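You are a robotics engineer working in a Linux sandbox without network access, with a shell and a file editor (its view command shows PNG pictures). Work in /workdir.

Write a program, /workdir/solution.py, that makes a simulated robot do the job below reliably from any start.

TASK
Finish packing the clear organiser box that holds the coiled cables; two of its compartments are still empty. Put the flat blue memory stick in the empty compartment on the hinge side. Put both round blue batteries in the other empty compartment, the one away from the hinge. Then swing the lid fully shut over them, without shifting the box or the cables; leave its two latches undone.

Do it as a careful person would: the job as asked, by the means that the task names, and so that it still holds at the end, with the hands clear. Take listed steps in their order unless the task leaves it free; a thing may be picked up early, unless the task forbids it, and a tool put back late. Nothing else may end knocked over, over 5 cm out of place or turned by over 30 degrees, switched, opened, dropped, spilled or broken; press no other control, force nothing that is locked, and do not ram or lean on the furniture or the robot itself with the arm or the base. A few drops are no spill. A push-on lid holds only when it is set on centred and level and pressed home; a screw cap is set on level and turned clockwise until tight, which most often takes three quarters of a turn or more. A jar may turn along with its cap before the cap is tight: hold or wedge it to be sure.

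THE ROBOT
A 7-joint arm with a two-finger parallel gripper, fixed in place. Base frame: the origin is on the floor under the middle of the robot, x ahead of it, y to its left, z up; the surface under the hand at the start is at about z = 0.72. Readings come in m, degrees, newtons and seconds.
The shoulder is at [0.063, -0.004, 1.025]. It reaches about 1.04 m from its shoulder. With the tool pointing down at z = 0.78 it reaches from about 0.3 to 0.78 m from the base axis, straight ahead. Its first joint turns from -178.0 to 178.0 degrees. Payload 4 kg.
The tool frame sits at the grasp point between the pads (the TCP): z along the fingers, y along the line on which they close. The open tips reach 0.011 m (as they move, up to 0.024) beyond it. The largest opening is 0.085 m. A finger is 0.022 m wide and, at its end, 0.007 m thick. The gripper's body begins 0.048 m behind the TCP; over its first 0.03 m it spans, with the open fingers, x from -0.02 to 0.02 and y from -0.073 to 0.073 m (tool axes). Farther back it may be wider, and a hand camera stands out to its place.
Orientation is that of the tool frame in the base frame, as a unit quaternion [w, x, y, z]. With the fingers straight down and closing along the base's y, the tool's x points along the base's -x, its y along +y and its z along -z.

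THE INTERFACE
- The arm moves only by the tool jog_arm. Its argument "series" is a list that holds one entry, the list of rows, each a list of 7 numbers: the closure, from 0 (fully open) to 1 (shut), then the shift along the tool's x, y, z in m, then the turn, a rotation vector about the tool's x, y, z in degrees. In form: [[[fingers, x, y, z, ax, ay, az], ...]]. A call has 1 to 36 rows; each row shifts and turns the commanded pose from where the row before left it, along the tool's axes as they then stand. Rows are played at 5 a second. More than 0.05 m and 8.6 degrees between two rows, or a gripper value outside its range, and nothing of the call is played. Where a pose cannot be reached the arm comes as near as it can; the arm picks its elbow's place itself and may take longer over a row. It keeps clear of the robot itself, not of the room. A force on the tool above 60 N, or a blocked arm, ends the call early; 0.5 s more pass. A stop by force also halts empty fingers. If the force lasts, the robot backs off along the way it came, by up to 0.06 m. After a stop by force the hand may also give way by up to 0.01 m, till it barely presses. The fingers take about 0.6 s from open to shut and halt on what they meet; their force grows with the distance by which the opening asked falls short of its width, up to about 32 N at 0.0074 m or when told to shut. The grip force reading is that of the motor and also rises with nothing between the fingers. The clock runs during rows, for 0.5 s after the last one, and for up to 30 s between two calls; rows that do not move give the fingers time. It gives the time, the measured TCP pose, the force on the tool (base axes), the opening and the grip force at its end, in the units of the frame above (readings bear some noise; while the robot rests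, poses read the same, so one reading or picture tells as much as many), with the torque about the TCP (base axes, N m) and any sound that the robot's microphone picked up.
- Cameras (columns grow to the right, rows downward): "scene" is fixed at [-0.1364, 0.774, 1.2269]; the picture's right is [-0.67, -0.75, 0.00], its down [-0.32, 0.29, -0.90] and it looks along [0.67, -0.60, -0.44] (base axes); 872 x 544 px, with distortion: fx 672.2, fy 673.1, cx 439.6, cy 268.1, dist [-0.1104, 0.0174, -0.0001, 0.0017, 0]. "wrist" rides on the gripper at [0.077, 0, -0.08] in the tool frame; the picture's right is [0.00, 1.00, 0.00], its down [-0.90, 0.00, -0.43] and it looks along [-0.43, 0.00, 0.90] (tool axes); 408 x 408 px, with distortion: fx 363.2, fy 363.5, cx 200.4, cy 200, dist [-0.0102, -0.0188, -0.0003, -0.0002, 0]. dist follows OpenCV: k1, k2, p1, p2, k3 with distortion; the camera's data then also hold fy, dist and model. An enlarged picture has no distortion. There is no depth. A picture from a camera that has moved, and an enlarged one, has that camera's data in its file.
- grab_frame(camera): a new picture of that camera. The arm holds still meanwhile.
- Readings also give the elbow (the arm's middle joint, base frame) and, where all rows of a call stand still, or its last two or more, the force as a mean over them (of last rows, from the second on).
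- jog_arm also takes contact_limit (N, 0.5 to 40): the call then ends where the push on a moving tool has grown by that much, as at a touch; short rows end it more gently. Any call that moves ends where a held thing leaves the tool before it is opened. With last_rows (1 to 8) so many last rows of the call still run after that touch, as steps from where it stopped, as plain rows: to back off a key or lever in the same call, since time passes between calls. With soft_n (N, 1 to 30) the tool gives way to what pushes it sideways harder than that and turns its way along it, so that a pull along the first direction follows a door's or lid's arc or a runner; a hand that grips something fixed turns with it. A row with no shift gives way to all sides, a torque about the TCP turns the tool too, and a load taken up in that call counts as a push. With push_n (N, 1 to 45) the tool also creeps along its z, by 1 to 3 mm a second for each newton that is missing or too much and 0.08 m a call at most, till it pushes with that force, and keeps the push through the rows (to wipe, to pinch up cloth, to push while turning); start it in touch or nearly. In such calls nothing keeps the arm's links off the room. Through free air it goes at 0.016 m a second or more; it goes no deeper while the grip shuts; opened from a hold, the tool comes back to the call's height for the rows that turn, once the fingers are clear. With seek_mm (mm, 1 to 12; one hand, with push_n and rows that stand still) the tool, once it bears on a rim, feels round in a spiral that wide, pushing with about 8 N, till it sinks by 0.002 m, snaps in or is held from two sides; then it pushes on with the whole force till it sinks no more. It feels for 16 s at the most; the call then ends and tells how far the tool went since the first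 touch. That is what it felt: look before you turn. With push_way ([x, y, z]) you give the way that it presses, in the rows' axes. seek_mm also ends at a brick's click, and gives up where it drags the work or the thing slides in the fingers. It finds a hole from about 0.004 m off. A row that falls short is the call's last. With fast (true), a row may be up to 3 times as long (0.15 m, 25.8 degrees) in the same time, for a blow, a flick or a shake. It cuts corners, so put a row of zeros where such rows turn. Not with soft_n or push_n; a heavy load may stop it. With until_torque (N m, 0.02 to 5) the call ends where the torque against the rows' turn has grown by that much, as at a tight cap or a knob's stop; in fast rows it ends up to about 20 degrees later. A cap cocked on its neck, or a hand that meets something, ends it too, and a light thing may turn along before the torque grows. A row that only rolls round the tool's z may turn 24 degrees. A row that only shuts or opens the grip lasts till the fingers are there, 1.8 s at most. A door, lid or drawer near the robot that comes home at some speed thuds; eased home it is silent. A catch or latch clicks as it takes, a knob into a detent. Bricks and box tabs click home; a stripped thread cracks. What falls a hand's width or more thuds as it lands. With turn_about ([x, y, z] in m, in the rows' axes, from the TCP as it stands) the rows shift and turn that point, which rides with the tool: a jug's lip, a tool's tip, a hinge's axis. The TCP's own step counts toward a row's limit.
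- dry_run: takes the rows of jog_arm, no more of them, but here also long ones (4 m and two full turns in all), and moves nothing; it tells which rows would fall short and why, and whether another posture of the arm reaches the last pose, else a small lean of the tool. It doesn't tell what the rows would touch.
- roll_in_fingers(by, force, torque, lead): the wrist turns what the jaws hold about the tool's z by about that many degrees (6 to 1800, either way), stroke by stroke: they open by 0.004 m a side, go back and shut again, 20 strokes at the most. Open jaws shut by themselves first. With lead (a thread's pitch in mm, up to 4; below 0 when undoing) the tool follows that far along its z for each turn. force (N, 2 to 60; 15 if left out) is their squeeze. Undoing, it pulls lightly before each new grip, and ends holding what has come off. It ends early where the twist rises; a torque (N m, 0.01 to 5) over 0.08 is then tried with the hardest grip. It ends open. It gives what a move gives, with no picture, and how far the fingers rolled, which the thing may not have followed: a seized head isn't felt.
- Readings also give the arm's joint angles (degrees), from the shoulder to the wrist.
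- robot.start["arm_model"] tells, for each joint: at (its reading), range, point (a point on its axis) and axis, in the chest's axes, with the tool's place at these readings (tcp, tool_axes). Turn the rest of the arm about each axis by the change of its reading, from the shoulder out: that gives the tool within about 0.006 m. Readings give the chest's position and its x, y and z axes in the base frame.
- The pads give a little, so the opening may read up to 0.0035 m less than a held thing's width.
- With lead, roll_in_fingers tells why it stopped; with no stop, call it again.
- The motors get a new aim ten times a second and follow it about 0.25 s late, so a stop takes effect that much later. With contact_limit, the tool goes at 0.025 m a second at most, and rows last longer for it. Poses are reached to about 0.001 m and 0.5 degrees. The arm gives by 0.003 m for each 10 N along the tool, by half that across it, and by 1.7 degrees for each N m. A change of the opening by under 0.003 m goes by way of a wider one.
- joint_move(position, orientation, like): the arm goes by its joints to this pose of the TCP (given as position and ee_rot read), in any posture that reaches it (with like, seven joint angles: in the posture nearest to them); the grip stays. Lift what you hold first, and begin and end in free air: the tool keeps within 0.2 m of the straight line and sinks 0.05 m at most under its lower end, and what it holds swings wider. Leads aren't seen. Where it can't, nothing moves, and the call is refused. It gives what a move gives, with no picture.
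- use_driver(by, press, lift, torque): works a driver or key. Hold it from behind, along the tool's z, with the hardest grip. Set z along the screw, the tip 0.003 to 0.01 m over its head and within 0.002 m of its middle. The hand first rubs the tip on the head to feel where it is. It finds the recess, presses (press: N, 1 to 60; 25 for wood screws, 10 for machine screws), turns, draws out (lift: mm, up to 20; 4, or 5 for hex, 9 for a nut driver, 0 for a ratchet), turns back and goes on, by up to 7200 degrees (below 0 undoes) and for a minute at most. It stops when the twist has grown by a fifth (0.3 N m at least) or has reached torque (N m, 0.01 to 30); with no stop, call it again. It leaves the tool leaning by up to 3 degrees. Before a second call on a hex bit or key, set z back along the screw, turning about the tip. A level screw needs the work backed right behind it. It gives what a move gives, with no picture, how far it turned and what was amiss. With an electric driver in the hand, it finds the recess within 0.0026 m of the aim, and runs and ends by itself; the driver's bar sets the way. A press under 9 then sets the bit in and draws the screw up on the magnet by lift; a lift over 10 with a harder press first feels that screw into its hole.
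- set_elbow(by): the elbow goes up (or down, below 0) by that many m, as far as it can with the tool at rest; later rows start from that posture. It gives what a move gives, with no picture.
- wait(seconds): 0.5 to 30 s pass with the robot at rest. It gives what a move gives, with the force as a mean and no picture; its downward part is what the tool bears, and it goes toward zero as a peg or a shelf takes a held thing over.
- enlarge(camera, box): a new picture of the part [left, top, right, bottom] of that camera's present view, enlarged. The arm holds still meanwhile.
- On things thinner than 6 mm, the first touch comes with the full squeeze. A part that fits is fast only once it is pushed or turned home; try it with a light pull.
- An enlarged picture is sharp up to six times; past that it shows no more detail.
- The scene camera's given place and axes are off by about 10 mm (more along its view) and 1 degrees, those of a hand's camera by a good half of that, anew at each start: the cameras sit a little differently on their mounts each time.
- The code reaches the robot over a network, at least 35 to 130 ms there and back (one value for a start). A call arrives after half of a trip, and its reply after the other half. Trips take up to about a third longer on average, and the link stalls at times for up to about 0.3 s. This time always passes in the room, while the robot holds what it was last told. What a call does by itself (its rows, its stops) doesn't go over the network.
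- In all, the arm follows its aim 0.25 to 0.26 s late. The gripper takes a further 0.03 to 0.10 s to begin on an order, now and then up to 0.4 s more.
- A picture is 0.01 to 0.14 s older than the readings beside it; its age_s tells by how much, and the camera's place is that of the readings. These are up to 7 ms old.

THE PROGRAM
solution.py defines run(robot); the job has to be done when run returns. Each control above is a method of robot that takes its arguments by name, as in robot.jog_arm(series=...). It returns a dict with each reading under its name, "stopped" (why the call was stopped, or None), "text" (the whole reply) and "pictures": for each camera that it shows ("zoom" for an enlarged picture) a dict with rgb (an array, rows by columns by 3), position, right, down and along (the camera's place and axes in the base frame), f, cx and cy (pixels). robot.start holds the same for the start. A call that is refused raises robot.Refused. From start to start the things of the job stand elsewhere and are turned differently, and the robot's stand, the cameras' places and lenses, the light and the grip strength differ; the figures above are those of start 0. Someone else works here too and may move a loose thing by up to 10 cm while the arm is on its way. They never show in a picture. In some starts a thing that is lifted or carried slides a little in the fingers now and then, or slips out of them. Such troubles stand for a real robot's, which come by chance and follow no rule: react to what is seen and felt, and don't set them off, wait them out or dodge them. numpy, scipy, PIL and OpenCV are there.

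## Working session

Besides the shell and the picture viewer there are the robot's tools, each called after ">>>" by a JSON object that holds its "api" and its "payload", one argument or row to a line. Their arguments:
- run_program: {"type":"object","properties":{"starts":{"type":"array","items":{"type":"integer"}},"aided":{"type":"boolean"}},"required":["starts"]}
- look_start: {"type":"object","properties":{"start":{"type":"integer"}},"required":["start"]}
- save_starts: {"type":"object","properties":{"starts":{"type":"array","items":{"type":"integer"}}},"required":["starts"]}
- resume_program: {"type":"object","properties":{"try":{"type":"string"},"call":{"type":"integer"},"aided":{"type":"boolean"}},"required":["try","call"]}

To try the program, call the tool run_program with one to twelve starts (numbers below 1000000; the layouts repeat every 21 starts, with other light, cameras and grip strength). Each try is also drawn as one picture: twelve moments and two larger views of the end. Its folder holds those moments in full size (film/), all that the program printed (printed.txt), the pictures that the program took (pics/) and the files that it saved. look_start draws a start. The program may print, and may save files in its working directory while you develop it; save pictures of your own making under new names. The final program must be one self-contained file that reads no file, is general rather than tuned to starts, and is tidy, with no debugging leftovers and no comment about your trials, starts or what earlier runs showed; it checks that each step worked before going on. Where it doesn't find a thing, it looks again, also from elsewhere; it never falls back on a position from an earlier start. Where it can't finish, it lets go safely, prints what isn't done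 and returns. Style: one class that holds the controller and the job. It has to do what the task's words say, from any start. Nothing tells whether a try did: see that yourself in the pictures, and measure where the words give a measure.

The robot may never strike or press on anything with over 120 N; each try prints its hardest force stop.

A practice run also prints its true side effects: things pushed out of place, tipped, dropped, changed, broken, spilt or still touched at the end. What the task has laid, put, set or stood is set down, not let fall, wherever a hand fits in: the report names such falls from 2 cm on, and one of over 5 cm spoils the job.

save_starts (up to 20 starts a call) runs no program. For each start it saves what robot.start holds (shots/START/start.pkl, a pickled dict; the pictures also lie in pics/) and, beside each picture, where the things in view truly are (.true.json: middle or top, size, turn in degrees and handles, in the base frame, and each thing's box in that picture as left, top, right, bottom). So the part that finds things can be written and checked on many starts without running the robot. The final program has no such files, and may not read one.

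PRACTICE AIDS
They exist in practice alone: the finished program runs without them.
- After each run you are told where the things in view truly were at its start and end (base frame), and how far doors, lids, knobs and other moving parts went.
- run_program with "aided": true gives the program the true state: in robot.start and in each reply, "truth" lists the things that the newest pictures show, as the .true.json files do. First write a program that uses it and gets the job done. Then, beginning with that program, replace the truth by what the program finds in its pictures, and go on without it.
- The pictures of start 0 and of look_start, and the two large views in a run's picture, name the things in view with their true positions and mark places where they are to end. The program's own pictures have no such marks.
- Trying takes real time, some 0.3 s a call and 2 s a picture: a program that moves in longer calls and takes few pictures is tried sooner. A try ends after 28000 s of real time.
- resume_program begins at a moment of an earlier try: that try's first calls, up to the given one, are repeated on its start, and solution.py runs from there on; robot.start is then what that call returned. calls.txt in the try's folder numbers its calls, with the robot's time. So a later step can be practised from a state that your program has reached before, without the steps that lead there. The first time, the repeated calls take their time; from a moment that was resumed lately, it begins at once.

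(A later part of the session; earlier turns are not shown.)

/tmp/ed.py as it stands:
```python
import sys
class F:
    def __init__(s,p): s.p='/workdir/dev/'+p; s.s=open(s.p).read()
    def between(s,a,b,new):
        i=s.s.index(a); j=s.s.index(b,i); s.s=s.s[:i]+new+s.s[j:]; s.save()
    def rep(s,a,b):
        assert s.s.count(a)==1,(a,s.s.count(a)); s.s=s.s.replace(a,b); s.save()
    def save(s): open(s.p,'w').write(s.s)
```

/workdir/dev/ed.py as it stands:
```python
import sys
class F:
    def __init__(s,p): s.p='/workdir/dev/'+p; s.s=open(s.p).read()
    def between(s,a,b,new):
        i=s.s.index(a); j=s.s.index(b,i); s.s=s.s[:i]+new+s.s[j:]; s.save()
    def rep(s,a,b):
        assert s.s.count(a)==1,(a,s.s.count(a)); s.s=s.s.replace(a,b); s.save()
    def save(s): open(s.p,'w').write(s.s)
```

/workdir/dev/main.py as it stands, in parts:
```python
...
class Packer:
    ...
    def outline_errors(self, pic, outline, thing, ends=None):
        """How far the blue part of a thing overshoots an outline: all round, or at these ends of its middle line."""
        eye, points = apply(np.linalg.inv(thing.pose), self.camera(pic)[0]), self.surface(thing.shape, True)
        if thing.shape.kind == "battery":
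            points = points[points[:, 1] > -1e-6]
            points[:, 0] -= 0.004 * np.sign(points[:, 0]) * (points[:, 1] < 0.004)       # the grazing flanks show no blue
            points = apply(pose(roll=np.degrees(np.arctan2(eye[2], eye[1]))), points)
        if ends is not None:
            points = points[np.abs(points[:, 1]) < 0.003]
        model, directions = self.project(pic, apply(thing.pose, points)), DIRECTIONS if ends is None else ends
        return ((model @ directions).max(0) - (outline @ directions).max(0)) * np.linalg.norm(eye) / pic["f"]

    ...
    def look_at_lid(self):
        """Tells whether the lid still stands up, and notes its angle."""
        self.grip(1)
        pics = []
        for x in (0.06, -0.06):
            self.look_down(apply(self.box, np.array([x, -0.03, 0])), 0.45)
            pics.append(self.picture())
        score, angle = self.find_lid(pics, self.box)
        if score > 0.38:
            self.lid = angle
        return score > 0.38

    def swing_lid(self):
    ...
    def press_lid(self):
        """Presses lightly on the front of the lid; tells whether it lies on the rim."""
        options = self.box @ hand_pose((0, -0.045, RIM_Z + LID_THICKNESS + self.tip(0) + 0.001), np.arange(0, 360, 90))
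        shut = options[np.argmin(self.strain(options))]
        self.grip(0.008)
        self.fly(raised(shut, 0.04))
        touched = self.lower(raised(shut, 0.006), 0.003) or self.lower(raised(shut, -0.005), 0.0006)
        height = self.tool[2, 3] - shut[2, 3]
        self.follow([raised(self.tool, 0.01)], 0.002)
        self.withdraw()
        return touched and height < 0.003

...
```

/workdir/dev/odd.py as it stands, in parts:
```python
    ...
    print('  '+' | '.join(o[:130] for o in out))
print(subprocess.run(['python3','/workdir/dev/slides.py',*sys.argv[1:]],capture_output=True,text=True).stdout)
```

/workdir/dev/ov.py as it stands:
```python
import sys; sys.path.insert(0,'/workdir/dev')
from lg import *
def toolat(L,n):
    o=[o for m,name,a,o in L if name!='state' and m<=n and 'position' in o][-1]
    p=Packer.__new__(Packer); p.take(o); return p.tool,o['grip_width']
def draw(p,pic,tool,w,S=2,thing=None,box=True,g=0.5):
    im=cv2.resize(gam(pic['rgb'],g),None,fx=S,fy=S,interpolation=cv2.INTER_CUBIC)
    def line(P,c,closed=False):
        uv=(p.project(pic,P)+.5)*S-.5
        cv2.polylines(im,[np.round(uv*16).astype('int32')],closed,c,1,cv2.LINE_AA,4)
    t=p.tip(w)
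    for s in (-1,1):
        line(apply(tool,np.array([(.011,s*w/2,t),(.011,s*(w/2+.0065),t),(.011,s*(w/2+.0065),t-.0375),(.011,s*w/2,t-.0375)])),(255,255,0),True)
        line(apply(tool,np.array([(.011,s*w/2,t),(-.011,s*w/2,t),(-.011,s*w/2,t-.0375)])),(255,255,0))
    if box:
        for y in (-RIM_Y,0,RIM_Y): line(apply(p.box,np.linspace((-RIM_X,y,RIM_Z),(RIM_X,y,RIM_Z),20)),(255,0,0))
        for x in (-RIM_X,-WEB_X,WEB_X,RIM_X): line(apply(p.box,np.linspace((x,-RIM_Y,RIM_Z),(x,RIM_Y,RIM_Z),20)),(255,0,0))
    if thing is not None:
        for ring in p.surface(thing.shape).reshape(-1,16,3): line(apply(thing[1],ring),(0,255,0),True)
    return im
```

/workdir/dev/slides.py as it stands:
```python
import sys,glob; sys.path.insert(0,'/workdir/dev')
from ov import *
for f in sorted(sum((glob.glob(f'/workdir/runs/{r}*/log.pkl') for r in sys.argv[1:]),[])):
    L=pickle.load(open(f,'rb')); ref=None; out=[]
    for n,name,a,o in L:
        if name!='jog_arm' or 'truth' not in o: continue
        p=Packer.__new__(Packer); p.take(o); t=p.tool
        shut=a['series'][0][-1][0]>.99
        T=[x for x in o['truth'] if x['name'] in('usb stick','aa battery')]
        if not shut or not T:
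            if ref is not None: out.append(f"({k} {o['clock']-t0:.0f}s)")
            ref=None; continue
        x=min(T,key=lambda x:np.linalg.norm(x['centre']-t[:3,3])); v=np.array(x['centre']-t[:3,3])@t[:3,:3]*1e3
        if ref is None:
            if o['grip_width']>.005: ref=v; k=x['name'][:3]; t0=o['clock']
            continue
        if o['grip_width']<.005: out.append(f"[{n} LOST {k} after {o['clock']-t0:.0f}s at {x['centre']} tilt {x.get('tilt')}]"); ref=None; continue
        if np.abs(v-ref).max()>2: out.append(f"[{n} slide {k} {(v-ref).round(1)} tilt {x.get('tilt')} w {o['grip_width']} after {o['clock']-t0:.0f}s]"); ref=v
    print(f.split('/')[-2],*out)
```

>>> {"api": "run_program", "payload": {
  "starts": [31,33,34,36,41,24],
  "aided": true
}}

```text
start 31: the program ran to its end; ended at 298 s after 186 calls; force stops 0; side effects: none; picture: runs/020_start31/film.png
truly, at the start (base frame, m): usb stick middle [0.329, 0.29, 0.724], turned -177.0 degrees; organiser box back right compartment top [0.351, 0.546, 0.722], turned 0.0 degrees; aa battery middle [0.432, 0.586, 0.727], turned 61.0 degrees; organiser box front right compartment top [0.351, 0.483, 0.722], turned 0.0 degrees; aa battery middle [0.431, 0.45, 0.727], turned -85.0 degrees; organiser box lid middle [0.284, 0.585, 0.813], turned to 87.8 degrees (shut 0.0, open 200.0); marker pen middle [0.384, 0.325, 0.729], turned 0.0 degrees; coiled ivory cable small plug middle [0.295, 0.459, 0.734], turned -91.0 degrees
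truly, at the end (base frame, m): usb stick middle [0.352, 0.545, 0.727], turned 136.0 degrees; organiser box back right compartment top [0.351, 0.546, 0.722], turned 0.0 degrees; aa battery middle [0.353, 0.493, 0.729], turned -4.0 degrees; organiser box front right compartment top [0.351, 0.484, 0.722], turned 0.0 degrees; aa battery middle [0.349, 0.465, 0.729], turned 180.0 degrees; organiser box lid middle [0.284, 0.515, 0.753], turned to -0.0 degrees (shut 0.0, open 200.0); right organiser box latch middle [0.34, 0.441, 0.75], turned to 88.0 degrees (shut 0.0, open 110.0); left organiser box latch middle [0.228, 0.441, 0.75], turned to 88.0 degrees (shut 0.0, open 110.0); coiled ivory cable small plug middle [0.295, 0.459, 0.734], turned -91.0 degrees; coiled ivory cable wide plug middle [0.289, 0.501, 0.734], turned -68.0 degrees; coiled ivory cable middle [0.281, 0.482, 0.727]; back middle coiled white cable wide plug middle [0.291, 0.534, 0.735], turned 132.0 degrees; clear organiser box middle [0.284, 0.513, 0.733], turned 0.0 degrees; front left coiled white cable wide plug middle [0.216, 0.469, 0.734], turned 122.0 degrees; back middle coiled white cable small plug middle [0.265, 0.559, 0.74], turned 129.0 degrees; front left coiled white cable middle [0.219, 0.486, 0.727]
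truly, parts that move: organiser box lid turns from 0 (shut) to 200 (open) degrees: 87.8 at the start, -0 to 87.9 on the way, -0 at the end; right organiser box latch turns from 0 (shut) to 110 (open) degrees: 88 at the start, 88 to 88 on the way, 88 at the end; left organiser box latch turns from 0 (shut) to 110 (open) degrees: 88 at the start, 88 to 88 on the way, 88 at the end; right bench drawer slides from 0 (shut) to 360 (open) mm: 0 at the start, 0 to 0 on the way, 0 at the end
The stick and both batteries are packed and the lid is shut.

start 33: the program ran to its end; ended at 321 s after 196 calls; force stops 0; side effects: none; picture: runs/020_start33/film.png
truly, at the start (base frame, m): usb stick middle [0.537, 0.371, 0.724], turned 47.0 degrees; organiser box back right compartment top [0.212, 0.546, 0.722], turned 0.0 degrees; aa battery middle [0.266, 0.616, 0.727], turned -152.0 degrees; organiser box front right compartment top [0.212, 0.484, 0.722], turned 0.0 degrees; aa battery middle [0.315, 0.485, 0.727], turned -141.0 degrees; organiser box lid middle [0.145, 0.585, 0.813], turned to 87.9 degrees (shut 0.0, open 200.0); left organiser box latch middle [0.089, 0.579, 0.887], turned to 88.0 degrees (shut 0.0, open 110.0); right organiser box latch middle [0.201, 0.579, 0.887], turned to 88.0 degrees (shut 0.0, open 110.0); front left coiled white cable wide plug middle [0.077, 0.468, 0.734], turned 122.0 degrees; front left coiled white cable small plug middle [0.06, 0.501, 0.733], turned 118.0 degrees; back left coiled white cable small plug middle [0.064, 0.529, 0.736], turned -138.0 degrees; front left coiled white cable middle [0.081, 0.485, 0.727]; coiled ivory cable small plug middle [0.155, 0.459, 0.734], turned -92.0 degrees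; coiled ivory cable wide plug middle [0.15, 0.501, 0.734], turned -67.0 degrees; coiled ivory cable middle [0.142, 0.482, 0.727]; back left coiled white cable wide plug middle [0.094, 0.546, 0.734], turned -146.0 degrees
truly, at the end (base frame, m): usb stick middle [0.215, 0.547, 0.727], turned -44.0 degrees; organiser box back right compartment top [0.212, 0.547, 0.722], turned 0.0 degrees; aa battery middle [0.212, 0.501, 0.729], turned -180.0 degrees; organiser box front right compartment top [0.212, 0.484, 0.722], turned 0.0 degrees; aa battery middle [0.214, 0.481, 0.729], turned -179.0 degrees; organiser box lid middle [0.145, 0.516, 0.753], turned to -0.0 degrees (shut 0.0, open 200.0); right organiser box latch middle [0.201, 0.442, 0.75], turned to 88.0 degrees (shut 0.0, open 110.0); left organiser box latch middle [0.089, 0.442, 0.75], turned to 88.0 degrees (shut 0.0, open 110.0); coiled ivory cable small plug middle [0.155, 0.46, 0.734], turned -92.0 degrees; coiled ivory cable wide plug middle [0.15, 0.501, 0.734], turned -67.0 degrees; coiled ivory cable middle [0.142, 0.483, 0.727]; back middle coiled white cable wide plug middle [0.148, 0.534, 0.734], turned 131.0 degrees; clear organiser box middle [0.145, 0.514, 0.733], turned 0.0 degrees; front left coiled white cable wide plug middle [0.078, 0.47, 0.734], turned 124.0 degrees; front left coiled white cable middle [0.08, 0.486, 0.727]; front left coiled white cable small plug middle [0.06, 0.502, 0.734], turned 118.0 degrees
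truly, parts that move: organiser box lid turns from 0 (shut) to 200 (open) degrees: 87.9 at the start, -0 to 87.9 on the way, -0 at the end; left organiser box latch turns from 0 (shut) to 110 (open) degrees: 88 at the start, 88 to 88 on the way, 88 at the end; right organiser box latch turns from 0 (shut) to 110 (open) degrees: 88 at the start, 88 to 88 on the way, 88 at the end; right bench drawer slides from 0 (shut) to 360 (open) mm: 0 at the start, 0 to 0 on the way, 0 at the end
The stick and both batteries are packed and the lid is shut.

start 34: the program ran to its end; ended at 290 s after 182 calls; force stops 0; side effects: none; picture: runs/020_start34/film.png
truly, at the start (base frame, m): usb stick middle [0.643, 0.462, 0.724], turned -76.0 degrees; organiser box back right compartment top [0.378, 0.597, 0.722], turned 0.0 degrees; aa battery middle [0.594, 0.331, 0.727], turned 39.0 degrees; organiser box front right compartment top [0.378, 0.534, 0.722], turned 0.0 degrees; aa battery middle [0.609, 0.581, 0.727], turned -146.0 degrees; organiser box lid middle [0.311, 0.635, 0.813], turned to 87.7 degrees (shut 0.0, open 200.0); front left coiled white cable wide plug middle [0.241, 0.518, 0.734], turned 119.0 degrees; right organiser box latch middle [0.367, 0.629, 0.887], turned to 88.0 degrees (shut 0.0, open 110.0)
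truly, at the end (base frame, m): usb stick middle [0.379, 0.595, 0.727], turned -49.0 degrees; organiser box back right compartment top [0.378, 0.598, 0.722], turned 0.0 degrees; aa battery middle [0.382, 0.512, 0.729], turned 1.0 degrees; organiser box front right compartment top [0.379, 0.535, 0.722], turned 0.0 degrees; aa battery middle [0.379, 0.542, 0.729], turned -176.0 degrees; organiser box lid middle [0.312, 0.566, 0.753], turned to -0.0 degrees (shut 0.0, open 200.0); left organiser box latch middle [0.256, 0.492, 0.75], turned to 88.0 degrees (shut 0.0, open 110.0); right organiser box latch middle [0.368, 0.493, 0.75], turned to 88.0 degrees (shut 0.0, open 110.0); coiled ivory cable small plug middle [0.321, 0.51, 0.736], turned -93.0 degrees; coiled ivory cable wide plug middle [0.313, 0.55, 0.733], turned -60.0 degrees; coiled ivory cable middle [0.31, 0.533, 0.728]; back middle coiled white cable wide plug middle [0.312, 0.584, 0.733], turned 130.0 degrees; clear organiser box middle [0.312, 0.564, 0.733], turned 0.0 degrees; front left coiled white cable wide plug middle [0.242, 0.518, 0.734], turned 120.0 degrees; back middle coiled white cable small plug middle [0.292, 0.608, 0.736], turned 133.0 degrees; front left coiled white cable middle [0.246, 0.536, 0.727]
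truly, parts that move: organiser box lid turns from 0 (shut) to 200 (open) degrees: 87.7 at the start, -0 to 87.9 on the way, -0 at the end; right organiser box latch turns from 0 (shut) to 110 (open) degrees: 88 at the start, 88 to 88 on the way, 88 at the end; left organiser box latch turns from 0 (shut) to 110 (open) degrees: 88 at the start, 88 to 88 on the way, 88 at the end; right bench drawer slides from 0 (shut) to 360 (open) mm: 0 at the start, 0 to 0 on the way, 0 at the end
The stick and both batteries are packed and the lid is shut.

start 36: the program ran to its end; ended at 309 s after 191 calls; force stops 0; side effects: none; picture: runs/020_start36/film.png
truly, at the start (base frame, m): usb stick middle [0.326, 0.387, 0.724], turned 148.0 degrees; organiser box back right compartment top [0.125, 0.596, 0.722], turned 0.0 degrees; aa battery middle [0.214, 0.429, 0.727], turned 142.0 degrees; organiser box front right compartment top [0.125, 0.534, 0.722], turned 0.0 degrees; aa battery middle [0.356, 0.319, 0.727], turned 92.0 degrees; organiser box lid middle [0.058, 0.635, 0.813], turned to 87.6 degrees (shut 0.0, open 200.0); marker pen middle [0.158, 0.375, 0.729], turned 0.0 degrees
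truly, at the end (base frame, m): usb stick middle [0.128, 0.598, 0.727], turned 133.0 degrees; organiser box back right compartment top [0.125, 0.597, 0.722], turned 0.0 degrees; aa battery middle [0.126, 0.541, 0.729], turned -180.0 degrees; organiser box front right compartment top [0.125, 0.534, 0.722], turned 0.0 degrees; aa battery middle [0.125, 0.519, 0.729], turned 179.0 degrees; organiser box lid middle [0.058, 0.566, 0.753], turned to -0.0 degrees (shut 0.0, open 200.0); left organiser box latch middle [0.002, 0.492, 0.75], turned to 88.0 degrees (shut 0.0, open 110.0); right organiser box latch middle [0.114, 0.492, 0.75], turned to 88.0 degrees (shut 0.0, open 110.0); coiled ivory cable small plug middle [0.069, 0.51, 0.734], turned -91.0 degrees; coiled ivory cable wide plug middle [0.065, 0.552, 0.734], turned -67.0 degrees; coiled ivory cable middle [0.056, 0.533, 0.727]; back middle coiled white cable wide plug middle [0.065, 0.584, 0.734], turned 132.0 degrees; front left coiled white cable wide plug middle [-0.01, 0.519, 0.734], turned 121.0 degrees; clear organiser box middle [0.058, 0.564, 0.733], turned 0.0 degrees; back middle coiled white cable small plug middle [0.039, 0.611, 0.74], turned 126.0 degrees; front left coiled white cable middle [-0.007, 0.536, 0.727]
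truly, parts that move: organiser box lid turns from 0 (shut) to 200 (open) degrees: 87.6 at the start, -0 to 87.6 on the way, -0 at the end; right organiser box latch turns from 0 (shut) to 110 (open) degrees: 88 at the start, 88 to 88 on the way, 88 at the end; left organiser box latch turns from 0 (shut) to 110 (open) degrees: 88 at the start, 88 to 88 on the way, 88 at the end; right bench drawer slides from 0 (shut) to 360 (open) mm: 0 at the start, 0 to 0 on the way, 0 at the end
The stick and both batteries are packed and the lid is shut.

start 41: the program ran to its end; ended at 320 s after 183 calls; force stops 0; side effects: none; picture: runs/020_start41/film.png
truly, at the start (base frame, m): usb stick middle [0.403, 0.511, 0.724], turned 177.0 degrees; organiser box back right compartment top [0.267, 0.465, 0.722], turned 0.0 degrees; aa battery middle [0.347, 0.406, 0.727], turned -170.0 degrees; organiser box front right compartment top [0.267, 0.402, 0.722], turned 0.0 degrees; aa battery middle [0.589, 0.335, 0.727], turned 27.0 degrees; organiser box lid middle [0.2, 0.503, 0.813], turned to 87.6 degrees (shut 0.0, open 200.0); right organiser box latch middle [0.256, 0.496, 0.887], turned to 88.0 degrees (shut 0.0, open 110.0); left organiser box latch middle [0.144, 0.496, 0.887], turned to 88.0 degrees (shut 0.0, open 110.0); coiled ivory cable wide plug middle [0.207, 0.419, 0.734], turned -69.0 degrees; coiled ivory cable small plug middle [0.212, 0.377, 0.734], turned -91.0 degrees; back middle coiled white cable wide plug middle [0.205, 0.451, 0.734], turned 131.0 degrees; coiled ivory cable middle [0.198, 0.4, 0.727]; clear organiser box middle [0.2, 0.431, 0.733], turned 0.0 degrees; back middle coiled white cable small plug middle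 [0.181, 0.477, 0.736], turned 131.0 degrees; front left coiled white cable wide plug middle [0.133, 0.387, 0.734], turned 122.0 degrees; back left coiled white cable wide plug middle [0.15, 0.464, 0.734], turned -145.0 degrees
truly, at the end (base frame, m): usb stick middle [0.267, 0.463, 0.727], turned 134.0 degrees; organiser box back right compartment top [0.267, 0.464, 0.722], turned 0.0 degrees; aa battery middle [0.267, 0.409, 0.729], turned 179.0 degrees; organiser box front right compartment top [0.267, 0.402, 0.722], turned 0.0 degrees; aa battery middle [0.267, 0.394, 0.729], turned -3.0 degrees; organiser box lid middle [0.2, 0.433, 0.753], turned to -0.0 degrees (shut 0.0, open 200.0); right organiser box latch middle [0.256, 0.359, 0.75], turned to 88.0 degrees (shut 0.0, open 110.0); left organiser box latch middle [0.144, 0.359, 0.75], turned to 88.0 degrees (shut 0.0, open 110.0); coiled ivory cable small plug middle [0.212, 0.377, 0.734], turned -91.0 degrees; coiled ivory cable wide plug middle [0.207, 0.419, 0.734], turned -69.0 degrees; coiled ivory cable middle [0.198, 0.4, 0.727]; back middle coiled white cable wide plug middle [0.205, 0.451, 0.734], turned 131.0 degrees; clear organiser box middle [0.2, 0.431, 0.733], turned 0.0 degrees; front left coiled white cable wide plug middle [0.133, 0.387, 0.734], turned 123.0 degrees; front left coiled white cable middle [0.135, 0.404, 0.727]; back middle coiled white cable small plug middle [0.181, 0.477, 0.735], turned 129.0 degrees
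truly, parts that move: organiser box lid turns from 0 (shut) to 200 (open) degrees: 87.6 at the start, -0 to 87.6 on the way, -0 at the end; right organiser box latch turns from 0 (shut) to 110 (open) degrees: 88 at the start, 88 to 88 on the way, 88 at the end; left organiser box latch turns from 0 (shut) to 110 (open) degrees: 88 at the start, 88 to 88 on the way, 88 at the end; right bench drawer slides from 0 (shut) to 360 (open) mm: 0 at the start, 0 to 0 on the way, 0 at the end
The stick and both batteries are packed and the lid is shut.

start 24: the program ran to its end; ended at 333 s after 208 calls; force stops 0; side effects: none; picture: runs/020_start24/film.png
truly, at the start (base frame, m): usb stick middle [0.567, 0.332, 0.724], turned 74.0 degrees; organiser box back right compartment top [0.267, 0.459, 0.722], turned 0.0 degrees; aa battery middle [0.32, 0.309, 0.727], turned -24.0 degrees; organiser box front right compartment top [0.267, 0.396, 0.722], turned 0.0 degrees; aa battery middle [0.501, 0.534, 0.727], turned 43.0 degrees; organiser box lid middle [0.2, 0.497, 0.813], turned to 87.7 degrees (shut 0.0, open 200.0); marker pen middle [0.3, 0.237, 0.729], turned 0.0 degrees; coiled ivory cable small plug middle [0.21, 0.371, 0.734], turned -92.0 degrees; coiled ivory cable wide plug middle [0.206, 0.414, 0.734], turned -71.0 degrees; coiled ivory cable middle [0.198, 0.395, 0.727]; front left coiled white cable wide plug middle [0.133, 0.38, 0.734], turned 122.0 degrees; clear organiser box middle [0.2, 0.425, 0.733], turned 0.0 degrees; back middle coiled white cable wide plug middle [0.206, 0.445, 0.735], turned 132.0 degrees; front left coiled white cable middle [0.135, 0.398, 0.727]
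truly, at the end (base frame, m): usb stick middle [0.271, 0.459, 0.727], turned -48.0 degrees; organiser box back right compartment top [0.267, 0.459, 0.722], turned 0.0 degrees; aa battery middle [0.267, 0.418, 0.729], turned 1.0 degrees; organiser box front right compartment top [0.267, 0.396, 0.722], turned 0.0 degrees; aa battery middle [0.264, 0.375, 0.729], turned -5.0 degrees; organiser box lid middle [0.2, 0.427, 0.753], turned to -0.0 degrees (shut 0.0, open 200.0); right organiser box latch middle [0.256, 0.353, 0.75], turned to 88.0 degrees (shut 0.0, open 110.0); left organiser box latch middle [0.144, 0.353, 0.75], turned to 88.0 degrees (shut 0.0, open 110.0); coiled ivory cable small plug middle [0.21, 0.371, 0.734], turned -92.0 degrees; coiled ivory cable wide plug middle [0.206, 0.414, 0.734], turned -71.0 degrees; coiled ivory cable middle [0.198, 0.395, 0.727]; back middle coiled white cable wide plug middle [0.206, 0.445, 0.735], turned 132.0 degrees; clear organiser box middle [0.2, 0.425, 0.733], turned 0.0 degrees; front left coiled white cable wide plug middle [0.133, 0.381, 0.734], turned 122.0 degrees; back middle coiled white cable small plug middle [0.18, 0.47, 0.738], turned 131.0 degrees; front left coiled white cable middle [0.135, 0.398, 0.727]
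truly, parts that move: organiser box lid turns from 0 (shut) to 200 (open) degrees: 87.7 at the start, -0 to 87.8 on the way, -0 at the end; right organiser box latch turns from 0 (shut) to 110 (open) degrees: 88 at the start, 88 to 88 on the way, 88 at the end; left organiser box latch turns from 0 (shut) to 110 (open) degrees: 88 at the start, 88 to 88 on the way, 88 at the end; right bench drawer slides from 0 (shut) to 360 (open) mm: 0 at the start, 0 to 0 on the way, 0 at the end
The stick and both batteries are packed and the lid is shut.
```

```bash
cd /workdir && python3 dev/odd.py 020; cp dev/main.py dev/main_v2.py
```

```text
== 020_start24 moved  ends [2.4, 0.5, 1.8] inspects 5
  go T[70.6,31.7,11.8] e[0.8,-0.2,0.3] [67.4,-27.6,9.5] e[-0.7,0.1,1.1] [66.2,-35.4,23.1] e[-1.3,0.3,0.8]
  [40] NOT THERE | [40] PICK False 0.031 [44.6,72,19.5,36.4,-5,90.5,39.3] t 76.4 | [69]   ends [0.7,2.4] true-est [0,0.1,1.1] tilt 12 est -10 | [69]   fit 1 stick [-1.1,0,0.8] [0,-4.9,0] misfit 0.2 SLID | [158]   ends [-0.2,1.8] true-est [-2,0.1,1.3] tilt 14 est 9 | [158]   fit 1 battery [-0.3,0,0.9] [0,-2.1,0] misfit 0.1 SLID | [190] thud
== 020_start31 moved  ends [1.3, 1.5, 1.2] inspects 4
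  go [68.2,31.9,12.7] e[0.1,-0.7,1] [67.1,-25.5,10.3] e[-1.7,0.4,0.5] [65.5,-37.1,18.8] e[-0.7,0,1.1]
  [167] thud
== 020_start33 moved 176 ends [2.8, 0.2, 1.7] inspects 5
  go T[71,31.6,12] e[1.9,-0.2,-0.5] [66.8,-25.5,11.1] e[-0.1,-0.4,0.3] [68.7,-37.5,22.1] e[0.1,0,0.8]
  [58]   ends [-0.3,2.8] true-est [0.6,-0.2,1.1] tilt 12 est -10 | [58]   fit 1 stick [-1.2,0,1.5] [0,-3.8,0] misfit 0.1 SLID | [176] thud
== 020_start34 moved 99,179 ends [3.8, 0.5, 0.8] inspects 4
  go [68.2,30.7,13] e[0.6,-0.1,-1.3] [67.4,-25.3,11.3] e[0.7,-0.1,0.6] [67.5,-36.8,21.5] e[-2.1,-0.4,1.4]
  [48]   ends [-0.5,3.8] true-est [-0.3,-0.2,0.4] tilt 6 est -6 | [48]   fit 1 stick [-1.2,0,2.2] [0,-4.6,0] misfit 0.1 SLID | [162] thud
== 020_start36 moved 171 ends [1.2, 1.1, 17.6] inspects 4
  go [68.6,32.9,11.2] e[-1,0.4,0] [67.2,-25.7,13.5] e[-0.4,0,0.4] [68.7,-34.2,24.8] e[-1.7,0.5,0.3]
  [138]   ends [0.6,-17.6] true-est [-1,0.2,-0.4] tilt 4 est 0 | [171] thud
== 020_start41 moved  ends [0.7, 1.3, 1.3] inspects 4
  go [66.8,31.3,10.3] e[0.3,0.3,0.6] [66.4,-26.2,12.1] e[0,0.3,0] [68.6,-38.6,21] e[-0.6,0.3,1.1]
  [165] thud
020_start24 (usb 24s) (aa  19s) (aa  19s)
020_start31 (usb 18s) (aa  18s) (aa  18s)
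020_start33 (usb 21s) (aa  21s) (aa  14s)
020_start34 (usb 19s) (aa  17s) (aa  17s)
020_start36 (usb 17s) (aa  16s) (aa  18s)
020_start41 (usb 20s) (aa  15s) (aa  17s)
```

```bash
cd /workdir && python3 - <<'EOF'
import sys; sys.path.insert(0,'/workdir/dev')
from ed import F
s=F('slides.py')
s.rep("    print(f.split('/')[-2],*out)","""    first={}; far={}
    for n,name,a,o in L:
        if name=='state': continue
        for x in o.get('truth',[]):
            k=x['name']
            if 'centre' in x and ('cable' in k or 'marker' in k or k=='clear organiser box'):
                c=np.array(x['centre']); first.setdefault(k,c); g='cable' if 'cable' in k else k[-3:]; far[g]=max(far.get(g,0),int(round(np.linalg.norm(c-first[k])*1e3)))
    F=max(np.linalg.norm(o['wrist_force']) for n,name,a,o in L if name!='state' and 'wrist_force' in o)
    print(f.split('/')[-2],*[o for o in out if o[0]=='['],far,'F%.0f'%F)""")
m=F('main.py')
m.rep("points = points[np.abs(points[:, 1]) < 0.003]\n","points = points[(np.abs(points[:, 1]) < 0.003) & ((points[:, 0] < 0) | (points[:, 2] * eye[2] > 0))]\n")
m.rep('''        if score > 0.38:
            self.lid = angle
        return score > 0.38
''','''        if score > 0.32:
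            self.lid = angle
        return score > 0.32
''')
m.rep("return touched and height < 0.003","return touched and abs(height) < 0.0035")
EOF
python3 dev/slides.py 019 020; grep -h -B1 PRESS runs/019*/dbg.txt runs/020*/dbg.txt | grep lower | cut -d' ' -f5-9 | tr '\n' ';'; grep -h " lid " runs/019*/dbg.txt runs/020*/dbg.txt | tr -d '[]' | awk '{printf "%.2f ",$3}'
```

```text
019_start1 [66 LOST usb after 2s at [0.606, 0.373, 0.724] tilt 0] {'pen': 0, 'cable': 2, 'box': 1} F2
019_start4 [38 slide usb [ 0.8 -0.1  2.7] tilt 3 w 0.0182 after 2s] [44 LOST usb after 9s at [0.141, 0.505, 0.736] tilt 102] {'cable': 1, 'box': 1, 'pen': 0} F2
019_start5 {'pen': 0, 'cable': 2, 'box': 0} F4
019_start6 {'pen': 0, 'cable': 1, 'box': 1} F2
019_start7 {'pen': 0, 'cable': 3, 'box': 1} F4
019_start9 [148 LOST aa  after 1s at [0.536, 0.478, 0.727] tilt 101] {'pen': 0, 'cable': 1, 'box': 0} F2
020_start24 {'pen': 0, 'cable': 1, 'box': 0} F2
020_start31 {'pen': 0, 'cable': 1, 'box': 0} F2
020_start33 {'cable': 2, 'box': 1, 'pen': 0} F2
020_start34 {'cable': 2, 'pen': 0, 'box': 1} F2
020_start36 {'pen': 0, 'cable': 2, 'box': 1} F2
020_start41 {'cable': 1, 'box': 0, 'pen': 0} F2
True [-0.3, -0.1, 6.5] 0.0085;True [0.8, 0.2, 5.8] 0.0084;True [-0.2, -0.3, 6.4] 0.0089;True [0.1, -0.1, 6.3] 0.0081;True [-0.3, -0.8, 5.4] 0.0081;True [0.1, -0.4, 5.8] 0.0088;True [-0.5, 0.2, 6.9] 0.0076;True [0.5, -0.3, 6.0] 0.0071;True [-0.1, 0.1, 5.5] 0.0075;True [-0.9, 0.6, 6.2] 0.0084;True [-0.2, -0.4, 5.4] 0.0071;True [0.4, -0.5, 6.5] 0.0073;0.64 0.07 0.45 0.17 0.51 0.13 0.57 0.17 0.44 0.13 0.52 0.19 0.67 0.11 0.52 0.23 0.53 0.10 0.47 0.18 0.46 0.14 0.55 0.17 0.61 0.05 0.57 0.22 0.51 0.11 0.52 0.15 0.58 0.09 0.59 0.21 0.52 0.13 0.48 0.15 0.53 0.13 0.61 0.20 0.63 0.09 0.45 0.24 
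```

```bash
cd /workdir && cat dev/tr.py; grep -E "inspect" runs/019_start9/dbg.txt | cut -c1-120; for r in 019_start5 020_start24; do grep -E "inspect.*stick" runs/$r/dbg.txt | cut -c1-120; done
```

```text
import sys; sys.path.insert(0,'/workdir/dev')
from lg import *
L=load(sys.argv[1]); a,b=int(sys.argv[2]),int(sys.argv[3]); keys=sys.argv[4:]
last=None
for n,name,args,o in L:
    if name=='state' or not a<=n<=b or 'truth' not in o: continue
    T=[(t['name'][:22],t.get('centre') or t.get('middle') or t.get('top'),t.get('yaw'),t.get('angle')) for t in o['truth'] if any(k in t['name'] for k in keys)]
    if T!=last: print(n,name,o.get('position'),T)
    last=T
[26] inspect [343.1, 442.3] ('battery', [344.6, 440.4, 727.0], [67.0, 0.0, 0.0])
[34] inspect [544.6, 444.3] ('battery', [539.1, 444.1, 726.9], [-177.1, -0.0, 0.0])
[42] inspect [632.8, 294.7] ('stick', [625.9, 294.2, 724.3], [175.3, -0.0, 0.0])
[86] inspect [340.8, 432.9] ('battery', [343.9, 440.6, 727.0], [66.2, -0.0, -0.0])
[132] inspect [547.6, 443.9] ('battery', [538.1, 444.4, 727.0], [-176.9, -0.0, 0.0])
[160] inspect [555.9, 433.6] ('battery', [535.0, 481.9, 727.0], [-178.1, 0.0, 0.0])
[37] inspect [415.7, 367.8] ('stick', [416.5, 360.4, 723.1], [-130.5, -0.0, 0.0])
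[55] inspect [421.0, 365.5] ('stick', [373.3, 329.6, 723.1], [-131.3, -0.0, 0.0])
[34] inspect [567.3, 331.0] ('stick', [566.7, 332.1, 723.5], [73.8, -0.0, -0.0])
[52] inspect [564.8, 325.5] ('stick', [651.3, 291.8, 723.5], [73.1, -0.0, -0.0])
```

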